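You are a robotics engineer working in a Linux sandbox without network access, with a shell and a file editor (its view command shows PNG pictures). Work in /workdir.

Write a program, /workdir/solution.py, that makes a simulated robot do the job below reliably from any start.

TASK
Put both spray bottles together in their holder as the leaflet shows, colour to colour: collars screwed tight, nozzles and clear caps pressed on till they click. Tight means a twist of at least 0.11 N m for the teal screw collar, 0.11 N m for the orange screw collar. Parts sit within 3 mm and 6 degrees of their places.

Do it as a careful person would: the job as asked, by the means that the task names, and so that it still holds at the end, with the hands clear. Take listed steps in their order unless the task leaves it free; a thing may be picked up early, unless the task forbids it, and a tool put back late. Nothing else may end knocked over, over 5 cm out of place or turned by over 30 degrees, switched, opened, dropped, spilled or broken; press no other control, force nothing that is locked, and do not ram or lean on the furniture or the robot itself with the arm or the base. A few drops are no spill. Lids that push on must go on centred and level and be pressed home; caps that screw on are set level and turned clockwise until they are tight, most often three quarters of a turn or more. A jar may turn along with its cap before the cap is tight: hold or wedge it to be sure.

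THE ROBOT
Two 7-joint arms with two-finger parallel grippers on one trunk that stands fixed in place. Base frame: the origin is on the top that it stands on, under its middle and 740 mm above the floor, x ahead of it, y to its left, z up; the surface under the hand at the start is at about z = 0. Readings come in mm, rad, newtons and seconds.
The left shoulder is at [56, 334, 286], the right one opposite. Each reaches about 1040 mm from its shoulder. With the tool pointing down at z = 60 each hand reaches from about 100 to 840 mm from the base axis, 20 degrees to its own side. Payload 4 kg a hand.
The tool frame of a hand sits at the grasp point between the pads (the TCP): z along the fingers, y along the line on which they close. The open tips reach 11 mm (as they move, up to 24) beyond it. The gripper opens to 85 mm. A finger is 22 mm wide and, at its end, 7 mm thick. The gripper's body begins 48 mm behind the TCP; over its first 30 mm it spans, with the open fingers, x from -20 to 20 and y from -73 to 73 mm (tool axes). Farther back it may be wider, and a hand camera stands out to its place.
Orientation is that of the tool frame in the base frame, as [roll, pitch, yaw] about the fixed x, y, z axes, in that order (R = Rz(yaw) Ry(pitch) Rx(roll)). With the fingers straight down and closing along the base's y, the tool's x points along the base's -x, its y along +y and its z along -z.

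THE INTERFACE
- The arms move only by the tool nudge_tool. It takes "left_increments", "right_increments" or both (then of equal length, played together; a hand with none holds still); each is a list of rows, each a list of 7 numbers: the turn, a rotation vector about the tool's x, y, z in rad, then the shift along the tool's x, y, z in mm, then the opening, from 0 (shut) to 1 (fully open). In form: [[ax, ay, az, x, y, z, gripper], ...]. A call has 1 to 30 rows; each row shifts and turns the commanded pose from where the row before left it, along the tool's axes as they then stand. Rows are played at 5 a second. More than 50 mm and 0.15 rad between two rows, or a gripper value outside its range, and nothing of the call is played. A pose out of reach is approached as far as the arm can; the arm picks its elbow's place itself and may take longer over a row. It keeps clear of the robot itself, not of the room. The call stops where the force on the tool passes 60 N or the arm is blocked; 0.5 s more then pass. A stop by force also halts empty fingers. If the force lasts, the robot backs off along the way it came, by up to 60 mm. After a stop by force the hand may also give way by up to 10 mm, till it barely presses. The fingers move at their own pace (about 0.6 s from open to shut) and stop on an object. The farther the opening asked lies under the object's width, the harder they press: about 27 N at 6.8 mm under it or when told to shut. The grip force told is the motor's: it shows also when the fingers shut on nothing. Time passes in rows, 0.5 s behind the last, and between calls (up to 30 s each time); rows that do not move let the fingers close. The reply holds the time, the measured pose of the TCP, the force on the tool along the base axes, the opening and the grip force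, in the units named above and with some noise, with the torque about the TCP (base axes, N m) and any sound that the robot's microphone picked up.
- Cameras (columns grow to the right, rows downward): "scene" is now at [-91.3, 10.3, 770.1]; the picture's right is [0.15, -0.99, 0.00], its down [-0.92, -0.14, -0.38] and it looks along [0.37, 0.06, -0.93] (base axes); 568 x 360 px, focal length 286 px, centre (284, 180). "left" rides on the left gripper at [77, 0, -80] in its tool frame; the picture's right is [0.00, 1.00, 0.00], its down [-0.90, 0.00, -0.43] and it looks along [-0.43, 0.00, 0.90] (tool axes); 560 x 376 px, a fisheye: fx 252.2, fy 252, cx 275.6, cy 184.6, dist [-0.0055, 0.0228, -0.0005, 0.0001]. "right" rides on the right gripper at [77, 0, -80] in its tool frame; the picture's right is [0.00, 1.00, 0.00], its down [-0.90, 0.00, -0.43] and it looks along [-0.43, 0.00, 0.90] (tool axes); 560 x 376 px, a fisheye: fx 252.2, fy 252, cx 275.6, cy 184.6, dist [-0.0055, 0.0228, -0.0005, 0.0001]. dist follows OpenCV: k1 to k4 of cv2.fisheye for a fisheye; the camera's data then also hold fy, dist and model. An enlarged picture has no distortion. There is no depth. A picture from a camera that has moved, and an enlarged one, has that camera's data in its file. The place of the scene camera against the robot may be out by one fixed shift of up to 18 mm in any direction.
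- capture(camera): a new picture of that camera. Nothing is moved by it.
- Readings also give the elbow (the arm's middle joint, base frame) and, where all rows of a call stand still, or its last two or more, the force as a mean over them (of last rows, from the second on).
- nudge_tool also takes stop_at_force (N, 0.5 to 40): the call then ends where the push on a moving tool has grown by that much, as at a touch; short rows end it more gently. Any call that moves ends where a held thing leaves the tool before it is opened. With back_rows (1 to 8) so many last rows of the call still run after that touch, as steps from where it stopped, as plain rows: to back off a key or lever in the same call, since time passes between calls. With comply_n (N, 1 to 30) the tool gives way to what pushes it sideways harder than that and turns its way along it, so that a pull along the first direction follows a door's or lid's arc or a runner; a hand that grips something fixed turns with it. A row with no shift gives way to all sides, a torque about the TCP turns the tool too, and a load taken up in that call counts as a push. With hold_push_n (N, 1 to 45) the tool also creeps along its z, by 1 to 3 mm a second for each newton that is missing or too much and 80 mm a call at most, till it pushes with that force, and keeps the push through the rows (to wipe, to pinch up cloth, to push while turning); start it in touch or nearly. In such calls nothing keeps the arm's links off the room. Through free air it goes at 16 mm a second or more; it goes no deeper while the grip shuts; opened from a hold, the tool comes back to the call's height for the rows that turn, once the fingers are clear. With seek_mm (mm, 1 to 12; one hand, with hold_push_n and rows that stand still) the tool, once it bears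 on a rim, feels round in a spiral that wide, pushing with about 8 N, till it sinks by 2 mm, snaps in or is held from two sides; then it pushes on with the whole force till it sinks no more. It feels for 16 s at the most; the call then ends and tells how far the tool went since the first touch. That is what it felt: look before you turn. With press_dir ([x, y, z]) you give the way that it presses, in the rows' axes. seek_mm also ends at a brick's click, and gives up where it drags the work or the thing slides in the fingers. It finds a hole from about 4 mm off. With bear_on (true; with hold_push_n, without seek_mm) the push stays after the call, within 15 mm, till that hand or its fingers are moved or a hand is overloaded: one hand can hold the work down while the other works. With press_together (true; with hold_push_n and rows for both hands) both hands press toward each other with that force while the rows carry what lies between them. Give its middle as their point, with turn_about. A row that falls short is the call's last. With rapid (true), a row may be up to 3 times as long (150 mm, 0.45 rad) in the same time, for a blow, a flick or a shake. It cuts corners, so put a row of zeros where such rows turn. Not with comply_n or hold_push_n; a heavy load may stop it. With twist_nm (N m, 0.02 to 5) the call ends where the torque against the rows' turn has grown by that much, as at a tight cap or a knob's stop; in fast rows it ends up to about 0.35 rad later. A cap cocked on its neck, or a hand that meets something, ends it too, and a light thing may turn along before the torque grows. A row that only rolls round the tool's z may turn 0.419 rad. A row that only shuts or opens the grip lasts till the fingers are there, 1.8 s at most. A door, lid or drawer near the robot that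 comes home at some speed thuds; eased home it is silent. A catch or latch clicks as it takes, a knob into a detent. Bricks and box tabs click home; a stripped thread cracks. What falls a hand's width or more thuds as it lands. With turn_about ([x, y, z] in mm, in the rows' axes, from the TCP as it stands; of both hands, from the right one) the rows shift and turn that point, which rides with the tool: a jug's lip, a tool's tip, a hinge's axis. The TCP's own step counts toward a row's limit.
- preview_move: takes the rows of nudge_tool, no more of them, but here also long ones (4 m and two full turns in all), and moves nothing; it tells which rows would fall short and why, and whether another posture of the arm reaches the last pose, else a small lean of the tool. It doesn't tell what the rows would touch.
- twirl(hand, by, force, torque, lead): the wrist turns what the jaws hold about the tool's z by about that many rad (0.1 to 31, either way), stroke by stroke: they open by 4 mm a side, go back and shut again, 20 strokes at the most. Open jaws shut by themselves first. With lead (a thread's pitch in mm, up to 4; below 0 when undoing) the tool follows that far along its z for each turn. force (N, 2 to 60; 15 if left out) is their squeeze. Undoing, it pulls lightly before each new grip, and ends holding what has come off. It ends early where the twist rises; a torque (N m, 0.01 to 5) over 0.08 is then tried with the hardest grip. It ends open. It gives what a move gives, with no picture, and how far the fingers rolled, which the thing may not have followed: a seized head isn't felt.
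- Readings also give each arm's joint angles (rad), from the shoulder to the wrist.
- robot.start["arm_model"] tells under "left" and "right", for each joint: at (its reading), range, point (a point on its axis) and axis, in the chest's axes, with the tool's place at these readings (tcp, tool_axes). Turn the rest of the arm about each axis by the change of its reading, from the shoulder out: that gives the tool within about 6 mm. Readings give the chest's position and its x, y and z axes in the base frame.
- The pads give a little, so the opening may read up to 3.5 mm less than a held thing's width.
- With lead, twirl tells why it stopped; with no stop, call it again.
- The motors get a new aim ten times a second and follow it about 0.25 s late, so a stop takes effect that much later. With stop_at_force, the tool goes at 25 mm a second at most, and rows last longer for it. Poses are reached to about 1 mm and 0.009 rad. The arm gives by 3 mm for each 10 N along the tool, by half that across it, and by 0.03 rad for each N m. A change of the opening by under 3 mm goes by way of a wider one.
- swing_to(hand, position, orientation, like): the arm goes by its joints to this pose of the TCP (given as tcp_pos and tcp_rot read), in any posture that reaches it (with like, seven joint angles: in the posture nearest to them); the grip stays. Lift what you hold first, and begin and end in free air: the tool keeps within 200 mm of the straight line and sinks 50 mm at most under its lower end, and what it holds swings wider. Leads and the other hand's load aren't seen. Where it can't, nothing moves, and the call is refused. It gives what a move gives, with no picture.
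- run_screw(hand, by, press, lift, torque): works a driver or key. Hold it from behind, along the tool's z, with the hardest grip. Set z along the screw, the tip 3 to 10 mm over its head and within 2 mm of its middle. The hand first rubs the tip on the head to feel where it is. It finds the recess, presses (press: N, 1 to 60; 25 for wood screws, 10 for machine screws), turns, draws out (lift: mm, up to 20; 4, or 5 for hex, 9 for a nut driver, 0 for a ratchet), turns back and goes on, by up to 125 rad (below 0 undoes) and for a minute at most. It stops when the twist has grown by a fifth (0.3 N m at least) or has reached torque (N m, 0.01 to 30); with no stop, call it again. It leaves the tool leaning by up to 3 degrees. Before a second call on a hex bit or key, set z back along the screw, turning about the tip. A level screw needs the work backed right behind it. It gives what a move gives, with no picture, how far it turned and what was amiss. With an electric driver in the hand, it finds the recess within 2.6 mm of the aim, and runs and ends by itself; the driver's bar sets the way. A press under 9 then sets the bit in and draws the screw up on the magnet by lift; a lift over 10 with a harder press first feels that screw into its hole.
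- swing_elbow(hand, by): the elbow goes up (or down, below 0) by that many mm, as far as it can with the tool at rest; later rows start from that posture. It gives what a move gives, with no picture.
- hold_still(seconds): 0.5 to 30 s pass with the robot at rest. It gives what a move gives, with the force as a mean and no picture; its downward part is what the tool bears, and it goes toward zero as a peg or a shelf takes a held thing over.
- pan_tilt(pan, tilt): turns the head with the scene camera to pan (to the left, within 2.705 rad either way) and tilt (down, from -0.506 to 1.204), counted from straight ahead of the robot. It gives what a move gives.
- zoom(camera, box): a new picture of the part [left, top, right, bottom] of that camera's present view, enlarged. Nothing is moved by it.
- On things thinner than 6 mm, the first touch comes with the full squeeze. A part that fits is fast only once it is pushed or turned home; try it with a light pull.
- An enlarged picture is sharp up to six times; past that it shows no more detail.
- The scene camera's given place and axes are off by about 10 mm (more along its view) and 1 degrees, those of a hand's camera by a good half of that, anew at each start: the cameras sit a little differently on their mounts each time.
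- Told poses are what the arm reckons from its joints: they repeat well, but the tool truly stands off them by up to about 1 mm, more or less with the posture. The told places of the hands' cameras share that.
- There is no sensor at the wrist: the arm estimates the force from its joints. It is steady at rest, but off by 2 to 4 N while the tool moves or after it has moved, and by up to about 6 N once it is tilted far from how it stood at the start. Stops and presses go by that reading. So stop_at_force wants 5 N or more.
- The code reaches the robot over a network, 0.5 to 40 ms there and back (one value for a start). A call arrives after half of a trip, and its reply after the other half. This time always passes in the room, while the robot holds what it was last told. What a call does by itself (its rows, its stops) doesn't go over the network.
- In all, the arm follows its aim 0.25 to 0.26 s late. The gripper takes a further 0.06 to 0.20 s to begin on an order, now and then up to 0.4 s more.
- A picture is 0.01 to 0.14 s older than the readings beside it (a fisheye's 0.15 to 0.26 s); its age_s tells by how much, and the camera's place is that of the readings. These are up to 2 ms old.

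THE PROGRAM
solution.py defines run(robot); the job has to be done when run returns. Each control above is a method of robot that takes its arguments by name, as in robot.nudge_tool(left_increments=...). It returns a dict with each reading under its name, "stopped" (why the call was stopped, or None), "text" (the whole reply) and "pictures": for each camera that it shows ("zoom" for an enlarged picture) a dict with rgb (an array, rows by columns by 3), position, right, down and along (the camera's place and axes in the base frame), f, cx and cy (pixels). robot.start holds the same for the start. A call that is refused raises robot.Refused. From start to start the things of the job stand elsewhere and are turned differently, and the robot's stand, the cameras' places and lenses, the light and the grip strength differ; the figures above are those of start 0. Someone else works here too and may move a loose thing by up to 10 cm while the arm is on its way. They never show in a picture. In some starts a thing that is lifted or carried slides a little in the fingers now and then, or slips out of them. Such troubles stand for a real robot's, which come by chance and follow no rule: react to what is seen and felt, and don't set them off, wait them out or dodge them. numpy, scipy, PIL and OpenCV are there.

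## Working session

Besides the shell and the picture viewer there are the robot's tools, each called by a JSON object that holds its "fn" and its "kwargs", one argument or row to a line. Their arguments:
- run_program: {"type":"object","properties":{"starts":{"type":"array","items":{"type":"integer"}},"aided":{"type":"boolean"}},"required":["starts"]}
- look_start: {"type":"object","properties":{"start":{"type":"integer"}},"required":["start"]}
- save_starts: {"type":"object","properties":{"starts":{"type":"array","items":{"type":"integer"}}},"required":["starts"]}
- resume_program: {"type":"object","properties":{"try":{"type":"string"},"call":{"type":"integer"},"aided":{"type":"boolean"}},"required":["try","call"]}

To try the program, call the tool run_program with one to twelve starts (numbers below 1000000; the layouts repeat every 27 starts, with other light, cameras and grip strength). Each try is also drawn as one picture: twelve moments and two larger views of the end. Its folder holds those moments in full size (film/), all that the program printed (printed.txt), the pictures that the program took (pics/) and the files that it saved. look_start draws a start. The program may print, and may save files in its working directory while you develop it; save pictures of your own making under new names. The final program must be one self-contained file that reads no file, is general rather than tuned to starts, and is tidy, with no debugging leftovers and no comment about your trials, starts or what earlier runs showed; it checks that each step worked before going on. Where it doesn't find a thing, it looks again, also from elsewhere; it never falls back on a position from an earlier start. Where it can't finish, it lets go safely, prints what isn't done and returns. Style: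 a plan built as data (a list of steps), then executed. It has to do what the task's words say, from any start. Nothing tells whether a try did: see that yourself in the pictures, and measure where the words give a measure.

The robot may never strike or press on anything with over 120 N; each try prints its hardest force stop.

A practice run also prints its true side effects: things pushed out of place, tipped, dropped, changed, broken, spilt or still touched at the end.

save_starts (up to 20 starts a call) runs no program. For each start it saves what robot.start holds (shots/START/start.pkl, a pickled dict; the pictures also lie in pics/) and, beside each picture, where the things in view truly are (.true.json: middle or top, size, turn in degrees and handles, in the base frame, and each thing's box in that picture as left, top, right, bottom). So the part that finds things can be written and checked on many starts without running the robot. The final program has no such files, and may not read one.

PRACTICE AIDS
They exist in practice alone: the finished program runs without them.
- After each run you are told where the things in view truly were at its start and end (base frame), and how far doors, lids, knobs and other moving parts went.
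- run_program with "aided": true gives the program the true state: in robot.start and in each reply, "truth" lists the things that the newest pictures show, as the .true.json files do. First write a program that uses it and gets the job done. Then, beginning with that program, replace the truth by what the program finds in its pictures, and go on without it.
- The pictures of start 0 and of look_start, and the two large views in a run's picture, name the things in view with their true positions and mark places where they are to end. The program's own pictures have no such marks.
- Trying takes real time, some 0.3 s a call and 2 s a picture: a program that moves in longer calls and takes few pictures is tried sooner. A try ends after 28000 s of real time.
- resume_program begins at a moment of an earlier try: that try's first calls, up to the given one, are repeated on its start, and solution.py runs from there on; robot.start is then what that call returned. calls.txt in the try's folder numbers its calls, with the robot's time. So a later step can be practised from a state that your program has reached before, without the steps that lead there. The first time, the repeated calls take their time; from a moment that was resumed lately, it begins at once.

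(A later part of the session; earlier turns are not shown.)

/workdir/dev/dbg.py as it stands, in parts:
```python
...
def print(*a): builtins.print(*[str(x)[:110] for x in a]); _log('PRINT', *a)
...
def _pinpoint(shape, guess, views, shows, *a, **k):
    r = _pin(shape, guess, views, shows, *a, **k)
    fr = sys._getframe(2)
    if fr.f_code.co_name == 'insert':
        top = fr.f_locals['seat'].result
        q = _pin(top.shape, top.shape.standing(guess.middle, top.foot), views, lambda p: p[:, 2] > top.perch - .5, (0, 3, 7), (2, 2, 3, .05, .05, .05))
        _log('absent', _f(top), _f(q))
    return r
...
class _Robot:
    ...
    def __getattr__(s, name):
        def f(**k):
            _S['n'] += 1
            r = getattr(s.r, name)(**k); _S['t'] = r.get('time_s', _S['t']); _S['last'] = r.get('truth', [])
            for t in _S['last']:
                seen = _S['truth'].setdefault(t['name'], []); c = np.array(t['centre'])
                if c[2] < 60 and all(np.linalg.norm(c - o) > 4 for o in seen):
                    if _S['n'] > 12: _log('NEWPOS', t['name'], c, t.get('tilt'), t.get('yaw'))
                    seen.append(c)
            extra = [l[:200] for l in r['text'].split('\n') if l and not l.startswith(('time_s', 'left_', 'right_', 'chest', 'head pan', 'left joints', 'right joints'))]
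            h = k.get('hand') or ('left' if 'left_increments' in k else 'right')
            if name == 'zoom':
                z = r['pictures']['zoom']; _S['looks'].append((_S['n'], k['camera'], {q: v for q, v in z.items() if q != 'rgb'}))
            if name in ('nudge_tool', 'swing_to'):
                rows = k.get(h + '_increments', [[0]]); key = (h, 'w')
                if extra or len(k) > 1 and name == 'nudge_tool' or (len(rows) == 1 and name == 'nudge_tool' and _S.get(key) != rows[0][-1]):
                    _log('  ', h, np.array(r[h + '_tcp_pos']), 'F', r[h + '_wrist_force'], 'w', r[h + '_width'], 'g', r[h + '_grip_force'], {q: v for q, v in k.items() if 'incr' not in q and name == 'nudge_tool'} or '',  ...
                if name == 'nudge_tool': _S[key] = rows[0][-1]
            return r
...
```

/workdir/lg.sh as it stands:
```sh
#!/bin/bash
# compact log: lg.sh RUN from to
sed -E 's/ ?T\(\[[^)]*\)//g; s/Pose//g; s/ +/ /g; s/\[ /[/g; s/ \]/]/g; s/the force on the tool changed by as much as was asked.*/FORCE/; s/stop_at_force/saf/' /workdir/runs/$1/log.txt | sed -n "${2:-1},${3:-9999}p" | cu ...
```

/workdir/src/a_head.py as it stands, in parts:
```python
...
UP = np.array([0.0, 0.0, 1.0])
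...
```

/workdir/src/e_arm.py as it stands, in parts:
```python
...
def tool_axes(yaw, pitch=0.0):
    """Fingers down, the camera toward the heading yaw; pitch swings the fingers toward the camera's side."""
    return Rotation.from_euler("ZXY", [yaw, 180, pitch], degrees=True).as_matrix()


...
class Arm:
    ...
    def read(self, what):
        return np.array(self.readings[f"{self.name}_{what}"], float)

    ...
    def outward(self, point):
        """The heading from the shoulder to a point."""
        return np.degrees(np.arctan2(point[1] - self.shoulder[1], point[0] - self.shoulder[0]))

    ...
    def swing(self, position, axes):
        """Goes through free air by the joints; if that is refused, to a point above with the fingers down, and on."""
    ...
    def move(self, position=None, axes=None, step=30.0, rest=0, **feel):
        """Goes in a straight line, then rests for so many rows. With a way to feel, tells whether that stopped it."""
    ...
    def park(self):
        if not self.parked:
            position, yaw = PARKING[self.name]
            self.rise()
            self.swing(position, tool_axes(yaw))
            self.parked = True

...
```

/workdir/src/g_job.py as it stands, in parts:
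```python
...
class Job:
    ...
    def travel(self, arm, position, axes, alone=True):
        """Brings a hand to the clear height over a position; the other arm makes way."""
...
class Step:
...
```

View /workdir/runs/029_start3/film.png

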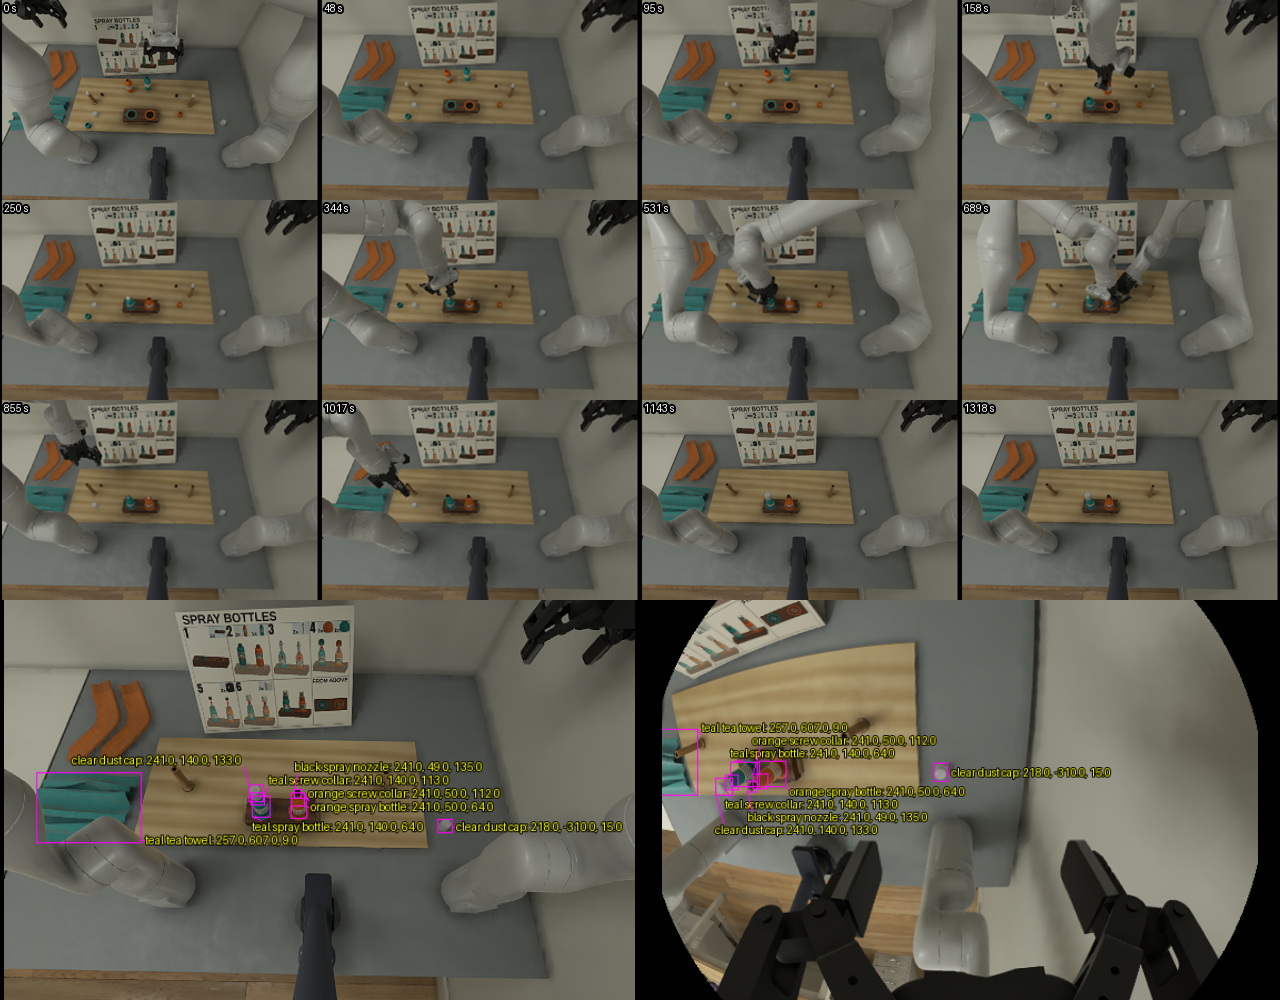

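```bash
cd /workdir && grep -n "#64[2-9] \|#67[0-7] " runs/029_start3/log.txt | cut -c1-420; sed -n 640,652p runs/029_start3/calls.txt | cut -c1-400; ls runs/029_start3
```

```text
221: 927.0 #642 look_at_stack  left orange Top134.5 Pose([241.94  48.35 134.21] t0.9 h86 s0.87) T([241.0, 140.0, 64.0] t0) T([241.0, 50.0, 64.0] t0) T([241.0, 49.0, 80.0] t0) T([241.0, 140.0, 80.0] t0) T([241.0, 140.0, 113.0] t0) T([241.0, 50.0, 112.0] t0) T([241.0, 50.0, 135.0] t1) T([241.0, 139.0, 135.0] t1) T([218.0, -310.0, 15.0] t0) T([241.0, 322.0, 24.0] t0)
222: 927.0 #642 === STEP press a cap onto the teal bottle real 1906
223: 939.8 #648    right [ 216.8 -314.4  202.4] F [0.9, 1.8, -2.5] w 85.0 g 0.1  ['the right upper arm leant on something, up to 46 N', 'hardest press of base, trunk or arm so far: 43 N', 'stops so far: 1', 'stopped in row 4 (right hand): the arm was blocked (upper arm on something outside); the commanded pose is now the measured one']
224: 939.8 #648 PRINT press a cap onto the teal bottle: the right arm fell short (stopped in row 4 (right hand): the arm was blocked (upper arm on something outside); the commanded pose is now the measured one)
225: 940.5 #649    right [ 216.7 -314.4  204.7] F [0.6, 2.4, -2.6] w 85.3 g 0.0  ['hardest press of base, trunk or arm so far: 43 N', 'stops so far: 1']
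238: 966.0 #671 survey  [nozzle Pose([ 318.97 -104.8    16.41] t88.4 h55 s0.44) m0.28 nozzle Pose([208.67 195.68  16.43] t91.6 h-110 s0.59) m0.38 nozzle Pose([213.79 218.05  16.57] t89.7 h62 s0.45) m0.25 nozzle Pose([438.87 342.69  16.57] t89.9 h177 s0.47) m0.22 nozzle Pose([468.78 398.8   16.39] t90.0 h172 s0.48) m0.29 nozzle Pose([127.23 299.66   7.37] t89.9 h92 s0.45) m0.29 nozzle Pose([277.29 493.98   7.82] t88.8
239: 983.9 #672    right [ 217.9 -310.5  203.8] F [0.1, 0.7, -1.5] w 85.0 g 0.1  ['hardest press of base, trunk or arm so far: 43 N', 'stops so far: 1']
240: 984.8 #673    right [ 217.8 -310.5  203.6] F [0.0, 0.7, -1.4] w 85.0 g 0.1  ['hardest press of base, trunk or arm so far: 43 N', 'stops so far: 1']
241: 989.2 #676    right [ 216.6 -313.2  202.6] F [1.1, -0.1, -1.1] w 85.0 g 0.1  ['the right upper arm leant on something, up to 47 N', 'hardest press of base, trunk or arm so far: 43 N', 'stops so far: 2', 'stopped in row 4 (right hand): the arm was blocked (upper arm on something outside); the commanded pose is now the measured one']
242: 989.2 #676 PRINT press a cap onto the teal bottle: the right arm fell short (stopped in row 4 (right hand): the arm was blocked (upper arm on something outside); the commanded pose is now the measured one)
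243: 989.9 #677    right [ 216.5 -313.4  204.2] F [1.1, 0.7, -1.1] w 85.3 g 0.0  ['hardest press of base, trunk or arm so far: 43 N', 'stops so far: 2']
640 926.1 s nudge_tool
641 927.0 s nudge_tool
642 927.0 s zoom
643 931.1 s swing_to
644 933.9 s swing_to
645 935.2 s nudge_tool
646 935.3 s zoom
647 937.3 s zoom
648 939.8 s nudge_tool
649 940.5 s nudge_tool
650 943.5 s swing_to
651 948.6 s swing_to
652 949.5 s nudge_tool
calls.txt
film
film.png
log.txt
looks.pkl
pics
printed.txt
solution.py
state_122.pkl
state_158.pkl
state_172.pkl
state_210.pkl
state_224.pkl
state_328.pkl
state_409.pkl
state_445.pkl
state_50.pkl
state_571.pkl
state_607.pkl
state_642.pkl
state_756.pkl
state_86.pkl
state_878.pkl
```

```bash
cd /workdir && cat dev/mkres.py build.sh; grep -h "leant\|hardest press" runs/029_start5/log.txt runs/029_start7/log.txt | head -5 | cut -c1-200; ./lg.sh 029_start7 | grep -n "PRINT\|insert\|look_at_load\|absent" | cut -c1-200
```

```text
# mkres.py RUN CALL [dev files]: builds a solution that goes on from the step that began at that call
import sys,pickle,subprocess,numpy as np
run,n=sys.argv[1:3]; st=pickle.load(open(f'/workdir/runs/{run}/state_{n}.pkl','rb'))
def L(x):
    if isinstance(x,np.ndarray): return x.tolist()
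    if isinstance(x,(list,tuple)): return [L(y) for y in x]
    if isinstance(x,np.generic): return x.item()
    return x
open('/workdir/tmp/res.py','w').write('''
_ST = %r
_Job_init = Job.__init__
def _init(job, robot):
    _Job_init(job, robot); _S['n'] = %s
    K = {k.name: k for k in KINDS + [PUMPS]}
    job.head_mount = np.array(_ST[1])
    for a, m in zip(job.arms, _ST[2]): a.mount = np.array(m)
    job.scene = Scene(np.array(_ST[3]))
    job.scene.loose, job.scene.built = ([Thing(K[t[0]], Pose(np.array(t[1]), np.array(t[2])), *t[3:]) for t in l] for l in _ST[4:6])
Job.__init__ = _init
Job.get_ready = lambda job: None
PLAN = PLAN[[s.text for s in PLAN].index(_ST[0]):]
''' % (L(st),n))
subprocess.run(['/workdir/build.sh','dev/dbg.py','tmp/res.py']+sys.argv[3:])
#!/bin/bash
cd /workdir; cat src/[a-y]_*.py "$@" > solution.py; python3 -m pyflakes solution.py 2>/dev/null; python3 -c "import ast;ast.parse(open('/workdir/solution.py').read())"; wc -l solution.py
19: 112.0 #74 look_at_load ([-0.03 0. 29.8] t179.8 h180 s0.68) -> ([-0.04 0.11 31.1] t179.9 h130 s0.65) world ([290.18 39.95 228.1] t0.0 h98 s0.65)
21: 116.7 #77 insert False
32: 157.7 #109 look_at_load ([0.21 0. 29.8] t179.9 h180 s0.69) -> ([0.22 0.12 30.63] t179.7 h166 s0.59) world ([289.91 -49.8 227.67] t0.4 h-83 s0.59)
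34: 162.6 #112 insert False
45: 209.0 #146 look_at_load ([-0.12 0. 60.8] t180.0 h-0 s0.67) -> ([-0.12 0. 60.8] t180.0 h-0 s0.67) world ([289.77 39.91 235.] t0.1 h70 s0.67)
47: 216.5 #149 insert False
63: 277.8 #198 look_at_load ([-0.02 0. 61.02] t180.0 h-180 s0.72) -> ([-0.02 0.16 64.78] t179.6 h171 s0.46) world ([289.74 -49.45 231.43] t0.6 h-81 s0.46)
65: 285.1 #201 insert False
81: 340.8 #248 look_at_load ([0.08 0. 15.1] t179.8 h180 s0.73) -> ([0.06 0.23 14.58] t178.6 h1 s0.63) world ([290.4 40.23 191.22] t1.4 h105 s0.63)
85: 357.1 #261 insert False
135: 579.4 #403 look_at_load ([-0.07 0. 15.4] t179.9 h0 s0.74) -> ([-0.11 0.05 15.61] t178.7 h1 s0.66) world ([290.19 -50.03 191.49] t1.1 h105 s0.66)
138: 589.4 #410 insert False
194: 847.5 #569 look_at_load ([-0.4 0. 20.] t180.0 h-180 s0.87) -> ([-0.43 0.4 18.16] t179.2 h179 s0.75) world ([289.39 39.38 188.14] t0.9 h173 s0.75)
196: 852.2 #572 insert True
209: 938.4 #629 look_at_load ([2.47 0. 22.82] t109.9 h0 s0.84) -> ([2.39 0.3 20.01] t101.0 h0 s0.55) world ([285.72 -377.36 189.99] t99.1 h-95 s0.55)
221: 976.2 #654 look_at_load ([-3.46 0. 22.42] t109.9 h0 s0.83) -> ([-3.73 0.34 21.93] t109.2 h0 s0.73) world ([420.15 5.18 187.37] t90.8 h43 s0.73)
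232:1029.5 #684 look_at_load ([-0.23 0. 19.8] t179.9 h-0 s0.76) -> ([-0.29 0.15 19.85] t179.5 h179 s0.76) world ([289.89 -50.22 186.35] t0.6 h-76 s0.76)
234:1034.1 #687 insert True
244:1078.1 #719 look_at_load ([0.07 0. 24.9] t179.9 h180 s0.63) -> ([0.15 0.3 24.33] t179.9 h140 s0.62) world ([290.95 40.74 195.47] t0.1 h-48 s0.62)
246:1083.8 #722 insert True
256:1132.4 #755 look_at_load ([0.31 0. 20.4] t180.0 h180 s0.63) -> ([0.31 0.16 19.98] t170.7 h-0 s0.35) world ([290.32 -50.9 195.62] t9.2 h-9 s0.35)
257:1132.4 #755 PRINT press a cap onto the orange bottle: the cap has turned in the fingers
258:1134.4 #758 look_at_load ([0.31 0.16 19.98] t170.7 h-0 s0.35) -> ([0.43 0.31 19.78] t170.1 h-0 s0.38) world ([290.62 -50.87 197.02] t9.7 h-9 s0.38)
274:1193.6 #800 look_at_load ([0.52 0. 19.8] t179.9 h180 s0.64) -> ([0.53 0.16 19.63] t180.0 h-6 s0.36) world ([290.16 -50.43 195.37] t0.2 h179 s0.36)
278:1211.9 #815 insert True
282:1226.9 #825 PRINT Both spray bottles are put together.
```

```bash
cd /workdir && ./lg.sh 029_start3 | sed -n '/#298 look_at_load/,/#328 ===/p' | cut -c1-170; ./lg.sh 029_start3 | sed -n '/#457 look_at_stack/,/#571 ===/p' | cut -c1-200
```

```text
 411.6 #298 look_at_load ([0.59 0. 15.1] t179.9 h0 s0.73) -> ([0.57 0.1 14.39] t179.6 h-0 s0.40) world ([240.31 139.56 191.61] t0.6 h-6 s0.40)
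 416.8 #301 left [241. 139.5 138.1] F [0.5, 0.1, 4.7] w 28.1 g 27.6 {'hold_push_n': 5} 
 423.1 #307 left [240.3 139. 138.1] F [-0.3, -1.7, 5.3] w 28.1 g 27.6 {'hold_push_n': 5} 
 429.3 #313 left [241.2 138.6 140.2] F [-0.6, -2.4, 6.2] w 28.1 g 28.0 {'hold_push_n': 5} 
 435.7 #319 left [241.3 139.6 134.6] F [-1.9, 0.2, 5.3] w 28.1 g 27.7 {'hold_push_n': 5} 
 435.7 #319 insert False
 437.5 #320 left [241.3 139.6 134.7] F [-0.6, 0.1, -1.1] w 40.0 g 0.1 
 444.5 #328 look_at_stack left teal Top120.0 ([241.24 139.06 119.71] t0.6 h7 s0.69)
 444.5 #328 === STEP screw the teal collar tight real 685
 648.1 #457 look_at_stack left orange Top120.0 ([240.13 49.2 119.76] t1.4 h129 s0.64)
 656.8 #462 left [239.8 49.4 129.4] F [-3.0, -0.7, 3.3] w 28.1 g 27.1 
 661.2 #463 left [240.4 49.2 127.2] F [-3.3, 1.4, -1.5] w 28.1 g 27.4 {'twist_nm': 0.16} 
 662.3 #464 left [240.3 49.2 127.1] F [-1.8, -0.5, -0.8] w 36.7 g 0.0 
 669.7 #469 left [239.5 49.3 129.2] F [-1.9, -2.0, -0.9] w 28.1 g 23.6 
 674.0 #470 left [240.8 48.8 127.5] F [-2.6, 2.1, 0.0] w 28.1 g 22.8 {'twist_nm': 0.16} 
 675.1 #471 left [240.5 49.3 127.8] F [-2.1, -0.8, -0.1] w 37.1 g 0.1 
 684.6 #478 left [239.7 49.3 129.3] F [-1.4, -0.9, 0.9] w 27.7 g 26.9 
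 688.9 #479 left [240.6 49.1 127.7] F [-3.3, 0.1, 0.0] w 27.4 g 27.0 {'twist_nm': 0.16} 
 690.0 #480 left [240.6 48.9 127.6] F [-1.3, -0.8, -0.5] w 36.4 g 0.1 
 697.5 #485 left [239.8 49.2 129.9] F [-3.3, -0.4, -0.7] w 27.7 g 23.3 
 699.1 #486 left [240.7 50. 129.] F [-2.0, -0.3, 1.1] w 28.1 g 24.2 {'twist_nm': 0.16} ['stopped in row 6 (left hand): the torque grew by the amount asked; the commanded pose is now the meas
 700.0 #487 left [240.6 49.8 129.1] F [-1.1, -1.4, 0.2] w 37.1 g 0.0 
 708.4 #492 left [239.9 48.9 129.4] F [-2.4, -1.1, 2.7] w 27.7 g 27.3 
 709.4 #493 left [240. 49.8 128.5] F [-1.0, -1.3, -1.3] w 27.7 g 27.7 {'twist_nm': 0.16} ['stopped in row 3 (left hand): the torque grew by the amount asked; the commanded pose is now the me
 710.3 #494 left [239.9 49.8 128.6] F [-0.5, -0.6, -1.0] w 36.7 g 0.1 
 719.8 #499 left [240.1 49. 129.7] F [-0.8, -0.6, 0.3] w 27.4 g 27.1 
 720.8 #500 left [240.1 50.1 128.7] F [0.1, -0.3, 0.5] w 28.1 g 27.8 {'twist_nm': 0.16} ['stopped in row 2 (left hand): the torque grew by the amount asked; the commanded pose is now the mea
 722.9 #502 left [240.2 49.7 129.] F [-1.9, -2.2, 0.1] w 37.1 g 0.1 
 733.1 #507 left [240.1 48.3 129.3] F [-1.8, 0.2, 0.7] w 28.1 g 22.3 
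 734.8 #508 left [240.8 49.4 128.7] F [-1.1, -0.2, 0.3] w 27.7 g 21.9 {'twist_nm': 0.16} ['stopped in row 5 (left hand): the torque grew by the amount asked; the commanded pose is now the me
 736.7 #510 left [240.3 49.1 129.] F [-0.9, -0.5, 0.2] w 36.4 g 0.1 
 745.3 #515 left [240.1 49. 129.3] F [1.9, 0.2, 2.7] w 27.7 g 23.3 
 746.6 #516 left [239.5 48.6 128.4] F [-2.0, -2.5, 2.3] w 28.1 g 24.0 {'twist_nm': 0.16} ['stopped in row 4 (left hand): the torque grew by the amount asked; the commanded pose is now the me
 748.7 #518 left [240.8 49.4 128.9] F [-1.1, -1.8, -0.5] w 37.1 g 0.1 
 760.3 #525 left [240.3 48.8 129.4] F [1.2, -0.8, 0.3] w 28.1 g 27.5 
 762.0 #526 left [239.3 49.4 128.5] F [-0.4, -1.8, -0.6] w 27.4 g 26.5 {'twist_nm': 0.16} ['stopped in row 5 (left hand): the torque grew by the amount asked; the commanded pose is now the m
 763.9 #528 left [239.6 48.9 128.5] F [-0.8, -0.5, -0.2] w 36.4 g 0.1 
 772.5 #533 left [240.6 49.1 128.9] F [1.3, -1.1, 1.3] w 27.7 g 22.9 
 773.9 #534 left [240.1 49. 128.2] F [-2.3, -0.5, 0.5] w 28.1 g 24.2 {'twist_nm': 0.16} ['stopped in row 4 (left hand): the torque grew by the amount asked; the commanded pose is now the mea
 775.9 #536 left [241.1 49.2 128.3] F [-0.8, -0.3, -0.6] w 37.1 g 0.1 
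 786.1 #541 left [241.1 49.7 128.8] F [-1.8, -2.2, -1.0] w 27.7 g 27.9 
 787.5 #542 left [241.1 50.3 128.2] F [-1.6, -0.5, -0.9] w 27.7 g 27.7 {'twist_nm': 0.16} ['stopped in row 5 (left hand): the torque grew by the amount asked; the commanded pose is now the m
 789.6 #544 left [241.1 50.1 128.5] F [-0.8, -0.9, 1.2] w 36.7 g 0.0 
 799.3 #549 left [240.2 49. 129.4] F [0.9, -0.9, 0.2] w 27.7 g 27.6 
 800.6 #550 left [239.6 49.3 128.6] F [-0.9, -2.2, -1.1] w 27.7 g 27.4 {'twist_nm': 0.16} ['stopped in row 4 (left hand): the torque grew by the amount asked; the commanded pose is now the m
 802.9 #552 left [240.1 49.1 128.7] F [-1.0, 0.7, -1.1] w 36.7 g 0.0 
 812.1 #557 left [240.8 49.1 129.] F [-2.4, 0.1, 0.1] w 27.7 g 21.8 
 813.8 #558 left [241.1 49.8 128.1] F [-1.3, -1.8, 0.4] w 27.4 g 26.8 {'twist_nm': 0.16} ['stopped in row 5 (left hand): the torque grew by the amount asked; the commanded pose is now the me
 814.9 #559 left [241. 49.8 128.] F [-2.6, -2.1, 0.8] w 36.7 g 0.0 
 817.8 #562 right [249.6 41.6 72.1] F [4.0, 2.6, -3.9] w 54.0 g 0.1 
 835.7 #571 look_at_stack right orange Top112.5 ([240.87 49.98 112.74] t2.2 h-127 s0.57)
 835.7 #571 === STEP press a nozzle onto the teal bottle real 1776
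```

```bash
cd /workdir && python3 - <<'E'
s=open('dev/dbg.py').read()
s=s.replace("""            if name in ('nudge_tool', 'swing_to'):
""","""            if name in ('nudge_tool', 'swing_to'):
                print_e = open('elbow.txt', 'a'); builtins.print(_S['n'], name[:5], h, np.array(r[h + '_tcp_pos']), np.array(r[h + '_tcp_rot']), 'E', np.array(r[h + '_elbow']), 'J', np.array(r[h + '_joint angles']), file=print_e); print_e.close()
""")
s=s.replace("""extra = [l[:200] for l in r['text'].split('\\n') if l and not l.startswith(('time_s',""","""extra = [l[:200] for l in r['text'].split('\\n') if l and not l.startswith(('hardest press', 'stops so far', 'time_s',""")
s=s.replace("fr = sys._getframe(2)\n    if fr.f_code.co_name == 'insert':","fr = sys._getframe(3)\n    if fr.f_code.co_name == 'insert':")
open('dev/dbg.py','w').write(s)
E
cat > dev/e14.py <<'E'

def _exp(job, colour):
    arm = job.arms[1]
    job.arms[0].park()
    for p in ([218,-310,204.],[300,-310,204.],[240,50,204.]):
        p=np.array(p)
        job.travel(arm, p, tool_axes(arm.outward(p)-35))
        for rel in (-25,-15,-5,5,15):
            arm.move(axes=tool_axes(arm.outward(p)+rel))
            if arm.read('elbow')[1] < -420: break
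        arm.swing(p, tool_axes(arm.outward(p)+35))
        arm.swing(p, tool_axes(arm.outward(p)-35))
        arm.move(p-UP*60)
        arm.move(p)
PLAN = [Step('exp', _exp, 'teal')]
E
python3 dev/mkres.py 029_start3 642 dev/e14.py
```

```text
1563 solution.py
```

{"fn": "resume_program", "kwargs": {
  "try": "029_start3",
  "call": 642,
  "aided": true
}}

```text
start 3: the program ran to its end; ended at 1009 s after 52 calls; force stops 0; side effects: none; picture: runs/030_start3/film.png
truly, at the start (base frame, mm): teal spray bottle middle [409.0, 70.0, 58.0], turned -136.0 degrees; pump with dip tube middle [315.0, -155.0, 68.0], turned -90.0 degrees; orange spray bottle middle [393.0, 166.0, 58.0], turned 158.0 degrees; pump with dip tube middle [315.0, 345.0, 68.0], turned -90.0 degrees; teal screw collar middle [185.0, 347.0, 20.0], turned 24.0 degrees; black spray nozzle middle [364.0, -85.0, 16.0], turned 28.0 degrees; clear dust cap middle [218.0, -310.0, 15.0], turned -75.0 degrees; orange screw collar middle [255.0, -100.0, 20.0], turned -164.0 degrees; black spray nozzle middle [359.0, 314.0, 16.0], turned -63.0 degrees; clear dust cap middle [241.0, 322.0, 24.0], turned -129.0 degrees; spray project board middle [315.0, 95.0, 51.0], turned -90.0 degrees; bottle holder middle [240.0, 95.0, 23.0], turned -90.0 degrees; spray bottle leaflet middle [603.0, 130.0, 133.0], turned -85.0 degrees; orange sock middle [529.0, 562.0, 4.0], its own corners (two of the hem, then the upper outer ends) [[388.0, 599.0, 5.0], [521.0, 496.0, 5.0], [681.0, 569.0, 6.0], [654.0, 619.0, 7.0]], the middle of its top edge [501.0, 567.0, 1.0], 100% lying open; orange sock middle [529.0, 650.0, 4.0], its own corners (two of the hem, then the upper outer ends) [[388.0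, 687.0, 5.0], [521.0, 584.0, 5.0], [681.0, 657.0, 6.0], [654.0, 707.0, 7.0]], the middle of its top edge [501.0, 655.0, 1.0], 100% lying open; teal tea towel middle [257.0, 607.0, 9.0], its own corners [[155.0, 729.0, 1.0], [166.0, 485.0, 1.0], [346.0, 482.0, 2.0], [357.0, 727.0, 1.0]], 53% lying open
truly, at the end (base frame, mm): teal spray bottle middle [241.0, 140.0, 64.0], turned -61.0 degrees; pump with dip tube middle [241.0, 49.0, 80.0], turned -11.0 degrees; orange spray bottle middle [241.0, 50.0, 64.0], turned 177.0 degrees; pump with dip tube middle [241.0, 140.0, 80.0], turned -87.0 degrees; teal screw collar middle [241.0, 140.0, 113.0], turned 146.0 degrees; black spray nozzle middle [241.0, 50.0, 135.0], turned 97.0 degrees; clear dust cap middle [218.0, -310.0, 15.0], turned -75.0 degrees; orange screw collar middle [241.0, 50.0, 112.0], turned 64.0 degrees; black spray nozzle middle [241.0, 139.0, 135.0], turned -62.0 degrees; clear dust cap middle [241.0, 322.0, 24.0], turned -129.0 degrees; teal tea towel middle [257.0, 607.0, 9.0], its own corners [[155.0, 729.0, 1.0], [166.0, 485.0, 1.0], [346.0, 482.0, 2.0], [357.0, 727.0, 1.0]], 53% lying open
exp: the right arm fell short (out of reach)
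exp: the right arm fell short (out of reach)
exp: the right arm fell short (out of reach)
exp: the right arm fell short (out of reach)
exp: the right arm fell short (out of reach)
Not done: exp
```

```bash
cd /workdir && ls runs | tail -3 && head -14 runs/030_start3/elbow.txt | cut -c1-200; sed -n 1,8p runs/030_start3/log.txt | cut -c1-500
```

```text
029_start5
029_start7
030_start3
643 swing left [260.1 559.6 400.2] [ 3.14 -0.01  0.88] E [ 49.2 324.1 706.1] J [-0.94 -0.03 -0.07  1.59 -0.    1.58 -0.01]
644 swing right [ 217.8 -310.4  204.1] [-3.14  0.   -0.48] E [ -37.  -346.2  695. ] J [ 0.11 -0.24 -0.    2.42 -0.    0.95 -0.59]
645 nudge right [ 218.  -310.4  204.2] [-3.14  0.   -0.31] E [ -35.9 -350.   694.7] J [ 0.14 -0.24  0.03  2.42  0.01  0.96 -0.43]
646 nudge right [ 218.  -310.5  204.1] [-3.14  0.   -0.13] E [ -35. -353.  695.] J [ 0.18 -0.24  0.05  2.42  0.01  0.96 -0.27]
647 nudge right [ 218.1 -310.3  204.1] [-3.14  0.    0.04] E [ -34.9 -356.   694.9] J [ 0.22 -0.24  0.08  2.42  0.02  0.96 -0.12]
648 nudge right [ 218.1 -310.1  204.1] [-3.14  0.    0.21] E [ -33.9 -359.9  695.1] J [ 0.25 -0.24  0.1   2.42  0.03  0.96  0.04]
649 nudge right [ 218.1 -310.1  204. ] [-3.14  0.    0.39] E [ -33.1 -364.   694.9] J [ 0.29 -0.24  0.13  2.42  0.04  0.96  0.2 ]
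650 swing right [ 218.  -310.   203.8] [3.14 0.   0.74] E [ -36.1 -348.1  695.1] J [ 0.13 -0.23  0.01  2.42  0.01  0.95  0.61]
651 swing right [ 218.2 -310.1  203.5] [-3.14  0.   -0.48] E [ -35.9 -345.1  695.1] J [ 0.1  -0.23 -0.01  2.42 -0.01  0.95 -0.59]
652 nudge right [ 218.  -310.1  153.3] [ 3.14 -0.   -0.48] E [  17.  -311.9  703.9] J [-0.53 -0.1  -0.58  2.53 -0.08  0.7  -0.47]
653 nudge right [ 218.3 -309.3  204.5] [ 3.14 -0.01 -0.48] E [ -41. -270.  690.] J [-0.59 -0.27 -0.53  2.41 -0.16  0.98 -0.32]
654 swing right [ 217.8 -310.4  203.9] [ 3.14  0.   -0.48] E [ -35.8 -344.1  695. ] J [ 0.09 -0.23 -0.02  2.42 -0.01  0.95 -0.59]
655 nudge right [ 217.8 -310.4  203.9] [ 3.14  0.   -0.31] E [ -35.9 -347.   695.1] J [ 0.12 -0.23  0.    2.42  0.    0.95 -0.44]
656 nudge right [ 217.8 -310.4  203.8] [ 3.14  0.   -0.14] E [ -35.9 -351.1  695.2] J [ 0.16 -0.23  0.03  2.42  0.01  0.95 -0.27]
   0.0 #642 === STEP find the holder and the parts real 1587
   0.0 #642 === STEP exp real 1587
 930.9 #643 NEWPOS clear dust cap [ 218. -310.   15.] 0 -75.0
 930.9 #643 NEWPOS clear dust cap [241. 322.  24.] 0 -129.0
 930.9 #643 NEWPOS teal tea towel [257. 607.   9.] None None
 933.7 #644 NEWPOS bottle holder [241.  95.  23.] 0 -90.0
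 934.5 #645    right [ 218.  -310.4  204.2] F [0.8, 1.1, -2.4] w 54.0 g 0.1  
 945.3 #652 NEWPOS spray project board [315.  95.  51.] 0 -90.0
```

```bash
cd /workdir && cat > dev/e14.py <<'E'

def _exp(job, colour):
    arm = job.arms[1]
    job.arms[0].park()
    p=np.array([218,-310,204.])
    job.travel(arm, p, tool_axes(arm.outward(p)-35))
    try: arm.move(axes=tool_axes(arm.outward(p)+35))
    except Trouble as t: print(t)
    ims=[]
    for pan,tilt in ((-1.57,0),(-1.57,0.8),(-2.5,0.3),(1.57,0.3),(2.5,0.3),(0,0)):
        job.robot.pan_tilt(pan=pan,tilt=tilt)
        ims.append(job.robot.capture(camera='scene')['pictures']['scene']['rgb'])
    cv2.imwrite('around.png', np.vstack([np.hstack(ims[k:k+2]) for k in (0,2,4)])[...,::-1])
PLAN = [Step('exp', _exp, 'teal')]
E
python3 dev/mkres.py 029_start3 642 dev/e14.py
```

```text
1562 solution.py
```

{"fn": "resume_program", "kwargs": {
  "try": "029_start3",
  "call": 642,
  "aided": true
}}

```text
start 3: the program ran to its end; ended at 953 s after 17 calls; force stops 0; side effects: none; picture: runs/031_start3/film.png
truly, at the start (base frame, mm): teal spray bottle middle [409.0, 70.0, 58.0], turned -136.0 degrees; pump with dip tube middle [315.0, -155.0, 68.0], turned -90.0 degrees; orange spray bottle middle [393.0, 166.0, 58.0], turned 158.0 degrees; pump with dip tube middle [315.0, 345.0, 68.0], turned -90.0 degrees; teal screw collar middle [185.0, 347.0, 20.0], turned 24.0 degrees; black spray nozzle middle [364.0, -85.0, 16.0], turned 28.0 degrees; clear dust cap middle [218.0, -310.0, 15.0], turned -75.0 degrees; orange screw collar middle [255.0, -100.0, 20.0], turned -164.0 degrees; black spray nozzle middle [359.0, 314.0, 16.0], turned -63.0 degrees; clear dust cap middle [241.0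, 322.0, 24.0], turned -129.0 degrees; spray project board middle [315.0, 95.0, 51.0], turned -90.0 degrees; bottle holder middle [240.0, 95.0, 23.0], turned -90.0 degrees; spray bottle leaflet middle [603.0, 130.0, 133.0], turned -85.0 degrees; orange sock middle [529.0, 562.0, 4.0], its own corners (two of the hem, then the upper outer ends) [[388.0, 599.0, 5.0], [521.0, 496.0, 5.0], [681.0, 569.0, 6.0], [654.0, 619.0, 7.0]], the middle of its top edge [501.0, 567.0, 1.0], 100% lying open; orange sock middle [529.0, 650.0, 4.0], its own corners (two of the hem, then the upper outer ends) [[388.0, 687.0, 5.0], [521.0, 584.0, 5.0], [681.0, 657.0, 6.0], [654.0, 707.0, 7.0]], the middle of its top edge [501.0, 655.0, 1.0], 100% lying open; teal tea towel middle [257.0, 607.0, 9.0], its own corners [[155.0, 729.0, 1.0], [166.0, 485.0, 1.0], [346.0, 482.0, 2.0], [357.0, 727.0, 1.0]], 53% lying open
truly, at the end (base frame, mm): teal spray bottle middle [241.0, 140.0, 64.0], turned -61.0 degrees; pump with dip tube middle [241.0, 49.0, 80.0], turned -11.0 degrees; orange spray bottle middle [241.0, 50.0, 64.0], turned 177.0 degrees; teal screw collar middle [241.0, 140.0, 113.0], turned 146.0 degrees; black spray nozzle middle [241.0, 50.0, 135.0], turned 97.0 degrees; clear dust cap middle [218.0, -310.0, 15.0], turned -75.0 degrees; orange screw collar middle [241.0, 50.0, 112.0], turned 64.0 degrees; black spray nozzle middle [241.0, 139.0, 135.0], turned -62.0 degrees; clear dust cap middle [241.0, 322.0, 24.0], turned -129.0 degrees; teal tea towel middle [257.0, 607.0, 9.0], its own corners [[155.0, 729.0, 1.0], [166.0, 485.0, 1.0], [346.0, 482.0, 2.0], [357.0, 727.0, 1.0]], 53% lying open
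the right arm fell short (stopped in row 4 (right hand): the arm was blocked (upper arm on something outside);
Both spray bottles are put together.
```

View /workdir/runs/031_start3/around.png

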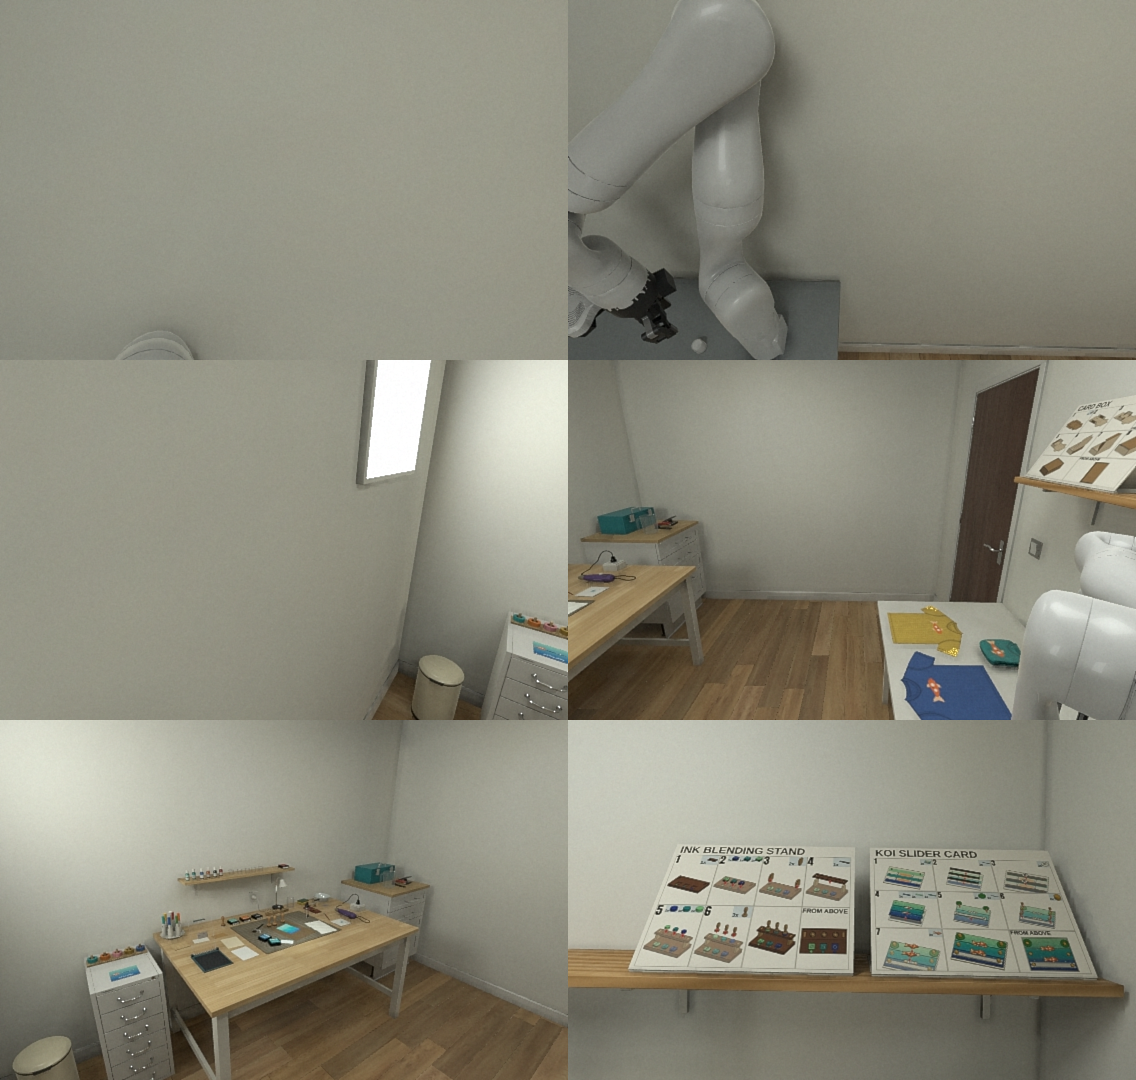

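```bash
cd /workdir && cat runs/031_start3/elbow.txt | cut -c1-200; grep leant runs/031_start3/log.txt | cut -c1-400
```

```text
643 swing left [259.7 560.2 400.9] [ 3.14 -0.    0.87] E [ 49.9 325.  706.1] J [-0.93 -0.02 -0.06  1.58 -0.    1.58 -0.01]
644 swing right [ 217.9 -310.2  204. ] [-3.14 -0.   -0.48] E [ -38.1 -345.   695. ] J [ 0.1  -0.24 -0.01  2.42 -0.01  0.95 -0.59]
645 nudge right [ 216.6 -313.4  202.6] [3.14 0.01 0.62] E [ -13. -426.  689.] J [ 0.87 -0.3   0.56  2.44  0.2   0.98  0.17]
658 nudge right [ 216.8 -313.4  204.8] [3.14 0.01 0.62] E [ -14.  -426.9  687.9] J [ 0.87 -0.3   0.55  2.43  0.2   0.99  0.17]
659 swing right [ 330.3 -349.7  430. ] [-3.14 -0.   -0.  ] E [  17.8 -334.1  703.9] J [-0.04 -0.1   0.03  1.56  0.    1.68  0.07]
 936.2 #645    right [ 216.6 -313.4  202.6] F [1.2, 1.8, -1.5] w 54.0 g 0.2  ['the right upper arm leant on something, up to 52 N', 'stopped in row 4 (right hand): the arm was blocked (upper arm on something outside); the commanded pose is now the measured one']
```

```bash
cd /workdir && sed -n '250,262p' runs/029_start7/log.txt | cut -c1-330; echo; ./lg.sh 029_start7 | sed -n '200,249p' | cut -c1-175; ./lg.sh 029_start7 | sed -n '274,282p' | cut -c1-175
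```

```text
1112.3 #739 inspect cap Pose([401.3  336.54  24.26] t2.3 h172 s0.54) m0.38 -> cap Pose([400.34 338.1   24.  ] t0.0 h-175 s0.53) m1.00 T([290.0, 40.0, 133.0] t0) T([400.0, 339.0, 24.0] t0)
1112.3 #739 choose_grasp  Grasp(left [400.34 338.1   44.  ] x[ 1. -0.  0.] z[ 0.  0. -1.] o42 c7)
1118.5 #743 lastlook Pose([400.41 338.09  24.  ] t0.0 h177 s0.63) shift [ 0.06 -0.01  0.  ]
1122.1 #746    left [400.2 338.2  44.5] F [-1.9, 1.5, 2.5] w 41.6 g 0.1 {'stop_at_force': 8} 
1123.7 #747    left [400.1 338.1  44.4] F [-1.8, 1.7, 1.5] w 24.4 g 28.5  
1132.4 #754 look_at_stack  left orange Top112.5 Pose([290.09 -50.15 113.23] t0.2 h159 s0.37) T([290.0, 40.0, 64.0] t0) T([290.0, -49.0, 64.0] t0) T([290.0, -49.0, 80.0] t0) T([290.0, 41.0, 80.0] t0) T([290.0, 40.0, 113.0] t0) T([290.0, -49.0, 113.0] t0) T([290.0, -49.0, 135.0] t1) T([290.0, 41.0, 135.0] t1) T([290.0, 40.0, 133.0
1132.4 #755 look_at_load Pose([ 0.31  0.   20.4 ] t180.0 h180 s0.63) -> Pose([ 0.31  0.16 19.98] t170.7 h-0 s0.35) world Pose([290.32 -50.9  195.62] t9.2 h-9 s0.35)T([290.0, 40.0, 133.0] t0) T([290.0, -50.0, 199.0] t1)
1132.4 #755 PRINT press a cap onto the orange bottle: the cap has turned in the fingers
1134.4 #758 look_at_load Pose([ 0.31  0.16 19.98] t170.7 h-0 s0.35) -> Pose([ 0.43  0.31 19.78] t170.1 h-0 s0.38) world Pose([290.62 -50.87 197.02] t9.7 h-9 s0.38)T([290.0, 40.0, 133.0] t0) T([290.0, -50.0, 200.0] t1)
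1134.4 #758 choose_grasp  Grasp(left [420.48   5.1   44.  ] x[ 0.71 -0.71  0.  ] z[-0. -0. -1.] o42 c10)
1134.4 #758 choose_resting_place  [[417.82   7.92  43.44] [ 0.13 -0.12 -0.98] cap Pose([420.48   5.1   24.  ] t0.0 h0 s0.00) m2.00]
1140.5 #760 NEWPOS clear dust cap [419.   7.  42.] 10 92.0
1143.3 #762 NEWPOS clear dust cap [419.   7.  30.] 10 92.0

 872.8 #588 inspect nozzle ([341.86 7.95 44.3] t90.1 h-129 s0.45) m0.29 -> None
 882.3 #595 inspect nozzle ([201.56 208.7 7.31] t89.0 h69 s0.47) m0.28 -> None
 893.9 #602 inspect nozzle ([618.17 481.07 7.59] t86.9 h119 s0.49) m0.31 -> None
 898.7 #611 survey [nozzle ([331.26 -167.7 16.46] t89.7 h133 s0.40) m0.23 nozzle ([306.73 103.74 16.58] t89.9 h-118 s0.47) m0.23 nozzle ([319.57 -99.35 16.33] t88.8 h144 s0.40
 922.9 #618 inspect nozzle ([283.81 -376.94 7.41] t91.1 h-95 s0.68) m0.53 -> nozzle ([286.39 -375.74 7.4] t90.0 h-95 s0.66) m1.00
 922.9 #618 choose_grasp Grasp(right [285.9 -381.66 29.29] x[-0.08 -0.94 -0.34] z[0.03 0.34 -0.94] o27 c107)
 931.2 #622 lastlook ([286.2 -376.29 7.4] t90.0 h-95 s0.84) shift [-0.19 -0.55 -0.]
 934.4 #625 right [285.7 -381.8 29.7] F [0.8, -0.9, 1.0] w 26.8 g 0.0 {'saf': 8} 
 935.5 #626 right [285.6 -381.7 29.7] F [0.7, -0.6, 1.1] w 14.4 g 23.6 
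 938.4 #629 look_at_load ([2.47 0. 22.82] t109.9 h0 s0.84) -> ([2.39 0.3 20.01] t101.0 h0 s0.55) world ([285.72 -377.36 189.99] t99.1 h-95 s0.55)
 938.4 #629 choose_grasp Grasp(right [428.49 12.56 36.81] x[0.69 0.64 -0.34] z[-0.25 -0.23 -0.94] o32 c88)
 938.4 #629 choose_resting_place [[421.35 6.32 36.5] [-0.14 -0.13 -0.98] nozzle ([420.48 5.1 16.4] t90.0 h43 s0.00) m2.00]
 946.0 #631 NEWPOS black spray nozzle [420. 5. 28.] 81 137.0
 948.8 #633 NEWPOS black spray nozzle [420. 4. 17.] 81 137.0
 948.8 #633 right [421.3 6.4 37.5] F [-0.3, -2.9, 3.9] w 14.4 g 23.2 {'saf': 6} 
 949.7 #634 right [421.4 6.3 36.3] F [-0.3, -1.7, 0.9] w 26.4 g 0.1 
 961.2 #643 inspect nozzle ([420.48 5.1 16.4] t90.0 h43 s0.00) m2.00 -> nozzle ([419.81 5.93 16.4] t90.0 h43 s0.72) m1.00
 961.2 #643 choose_grasp Grasp(right [427.79 13.43 36.81] x[0.69 0.64 -0.34] z[-0.25 -0.23 -0.94] o32 c88)
 969.3 #647 lastlook ([420.14 5.78 16.4] t90.0 h43 s0.83) shift [0.33 -0.16 -0.]
 972.7 #650 right [428. 13.4 36.3] F [-1.2, -1.1, -0.2] w 31.6 g 0.1 {'saf': 8} 
 973.6 #651 right [428. 13.3 36.3] F [-0.8, -1.1, -0.3] w 14.4 g 23.1 
 976.2 #654 look_at_load ([-3.46 0. 22.42] t109.9 h0 s0.83) -> ([-3.73 0.34 21.93] t109.2 h0 s0.73) world ([420.15 5.18 187.37] t90.8 h43 s0.73)
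 976.2 #654 choose_grasp Grasp(right [420.48 5.1 35.5] x[0.71 0.71 0.] z[0. -0. -1.] o32 c10)
 976.2 #654 choose_resting_place [[419.51 -12. 32.03] [0.03 0.87 -0.5] nozzle ([420.48 5.1 15.5] t0.0 h0 s0.00) m2.00]
 990.3 #658 right [419.2 -11.7 31.8] F [0.1, -2.2, 0.4] w 14.4 g 23.1 {'saf': 6} 
 991.2 #659 right [419.1 -11.7 31.7] F [0.3, -1.9, 0.4] w 26.8 g 0.1 
1010.0 #668 inspect nozzle ([420.48 5.1 15.5] t0.0 h0 s0.00) m2.00 -> nozzle ([418.23 4.21 15.5] t0.0 h164 s0.79) m1.00
1010.0 #668 choose_grasp Grasp(right [418.23 4.21 35.5] x[0.71 0.71 0.] z[0. -0. -1.] o32 c10)
1016.1 #672 lastlook ([418.89 4.22 15.5] t0.0 h173 s0.76) shift [0.67 0. -0.]
1019.3 #675 right [419. 4.4 35.3] F [-0.8, -1.2, 0.2] w 31.6 g 0.0 {'saf': 8} 
1020.9 #676 right [419. 4.4 35.3] F [-0.8, -1.1, 0.2] w 14.4 g 24.6 
1029.5 #683 look_at_stack right orange Top124.0 ([289.3 -49.34 124.24] t0.1 h44 s0.79)
1029.5 #684 look_at_load ([-0.23 0. 19.8] t179.9 h-0 s0.76) -> ([-0.29 0.15 19.85] t179.5 h179 s0.76) world ([289.89 -50.22 186.35] t0.6 h-76 s0.76)
1034.1 #687 right [289.4 -48.2 153.6] F [-1.0, -2.4, 12.2] w 14.4 g 24.9 {'hold_push_n': 13} ['heard: snap']
1034.1 #687 insert True
1035.4 #688 right [289.5 -48.1 153.8] F [-0.7, -1.7, -0.8] w 26.8 g 0.1 
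1044.8 #696 look_at_stack right orange Top134.5 ([290.1 -48.2 134.75] t1.4 h-147 s0.78)
1044.8 #696 === STEP press a cap onto the teal bottle real 2243
1055.6 #703 inspect cap ([314.83 -132.36 24.11] t1.9 h136 s0.51) m0.43 -> cap ([315.8 -131.68 24.] t0.0 h-104 s0.55) m1.00
1055.6 #703 choose_grasp Grasp(right [315.8 -131.68 49.46] x[0.71 -0.71 -0.] z[0. 0. -1.] o42 c21)
1064.7 #707 lastlook ([315.54 -132.22 24.] t0.0 h-114 s0.63) shift [-0.26 -0.55 0.]
1068.0 #710 right [315.4 -132.3 49.] F [-0.2, 0.4, 1.1] w 41.6 g 0.0 {'saf': 8} 
1069.0 #711 right [315.4 -132.3 48.9] F [-1.1, 0.5, 1.1] w 24.8 g 23.9 
1078.1 #718 look_at_stack right teal Top112.5 ([290.18 40.38 112.55] t0.1 h-115 s0.46)
1078.1 #719 look_at_load ([0.07 0. 24.9] t179.9 h180 s0.63) -> ([0.15 0.3 24.33] t179.9 h140 s0.62) world ([290.95 40.74 195.47] t0.1 h-48 s0.62)
1083.8 #722 right [289.4 41.1 157.1] F [-0.6, -2.1, 14.1] w 24.8 g 24.3 {'hold_push_n': 13} ['heard: snap']
1083.8 #722 insert True
1085.1 #723 right [289.3 41.1 157.2] F [-0.6, -1.0, 0.3] w 37.2 g 0.0 
1094.4 #731 look_at_stack right teal Top132.5 ([290.08 40.53 132.75] t0.3 h20 s0.80)
1094.4 #731 === STEP press a cap onto the orange bottle real 2318
1193.6 #800 look_at_load ([0.52 0. 19.8] t179.9 h180 s0.64) -> ([0.53 0.16 19.63] t180.0 h-6 s0.36) world ([290.16 -50.43 195.37] t0.2 h179 s0.36)
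1199.3 #803 left [290.7 -50.4 157.1] F [-2.6, 1.8, 13.2] w 24.4 g 28.9 {'hold_push_n': 13} 
1205.6 #809 left [290.1 -50.5 157.2] F [-1.8, 0.6, 13.0] w 24.4 g 28.7 {'hold_push_n': 13} 
1211.9 #815 left [290.6 -50.2 152.2] F [-2.6, 2.3, 10.4] w 24.4 g 28.6 {'hold_push_n': 13} ['heard: snap']
1211.9 #815 insert True
1213.3 #816 left [290.5 -50. 152.2] F [-1.3, 0.4, -0.1] w 36.4 g 0.0 
1222.8 #824 look_at_stack left orange Top132.5 ([290.24 -50.87 133.43] t0.3 h-97 s0.82)
1222.8 #824 === STEP clear the hands real 2520
1226.9 #825 PRINT Both spray bottles are put together.
```

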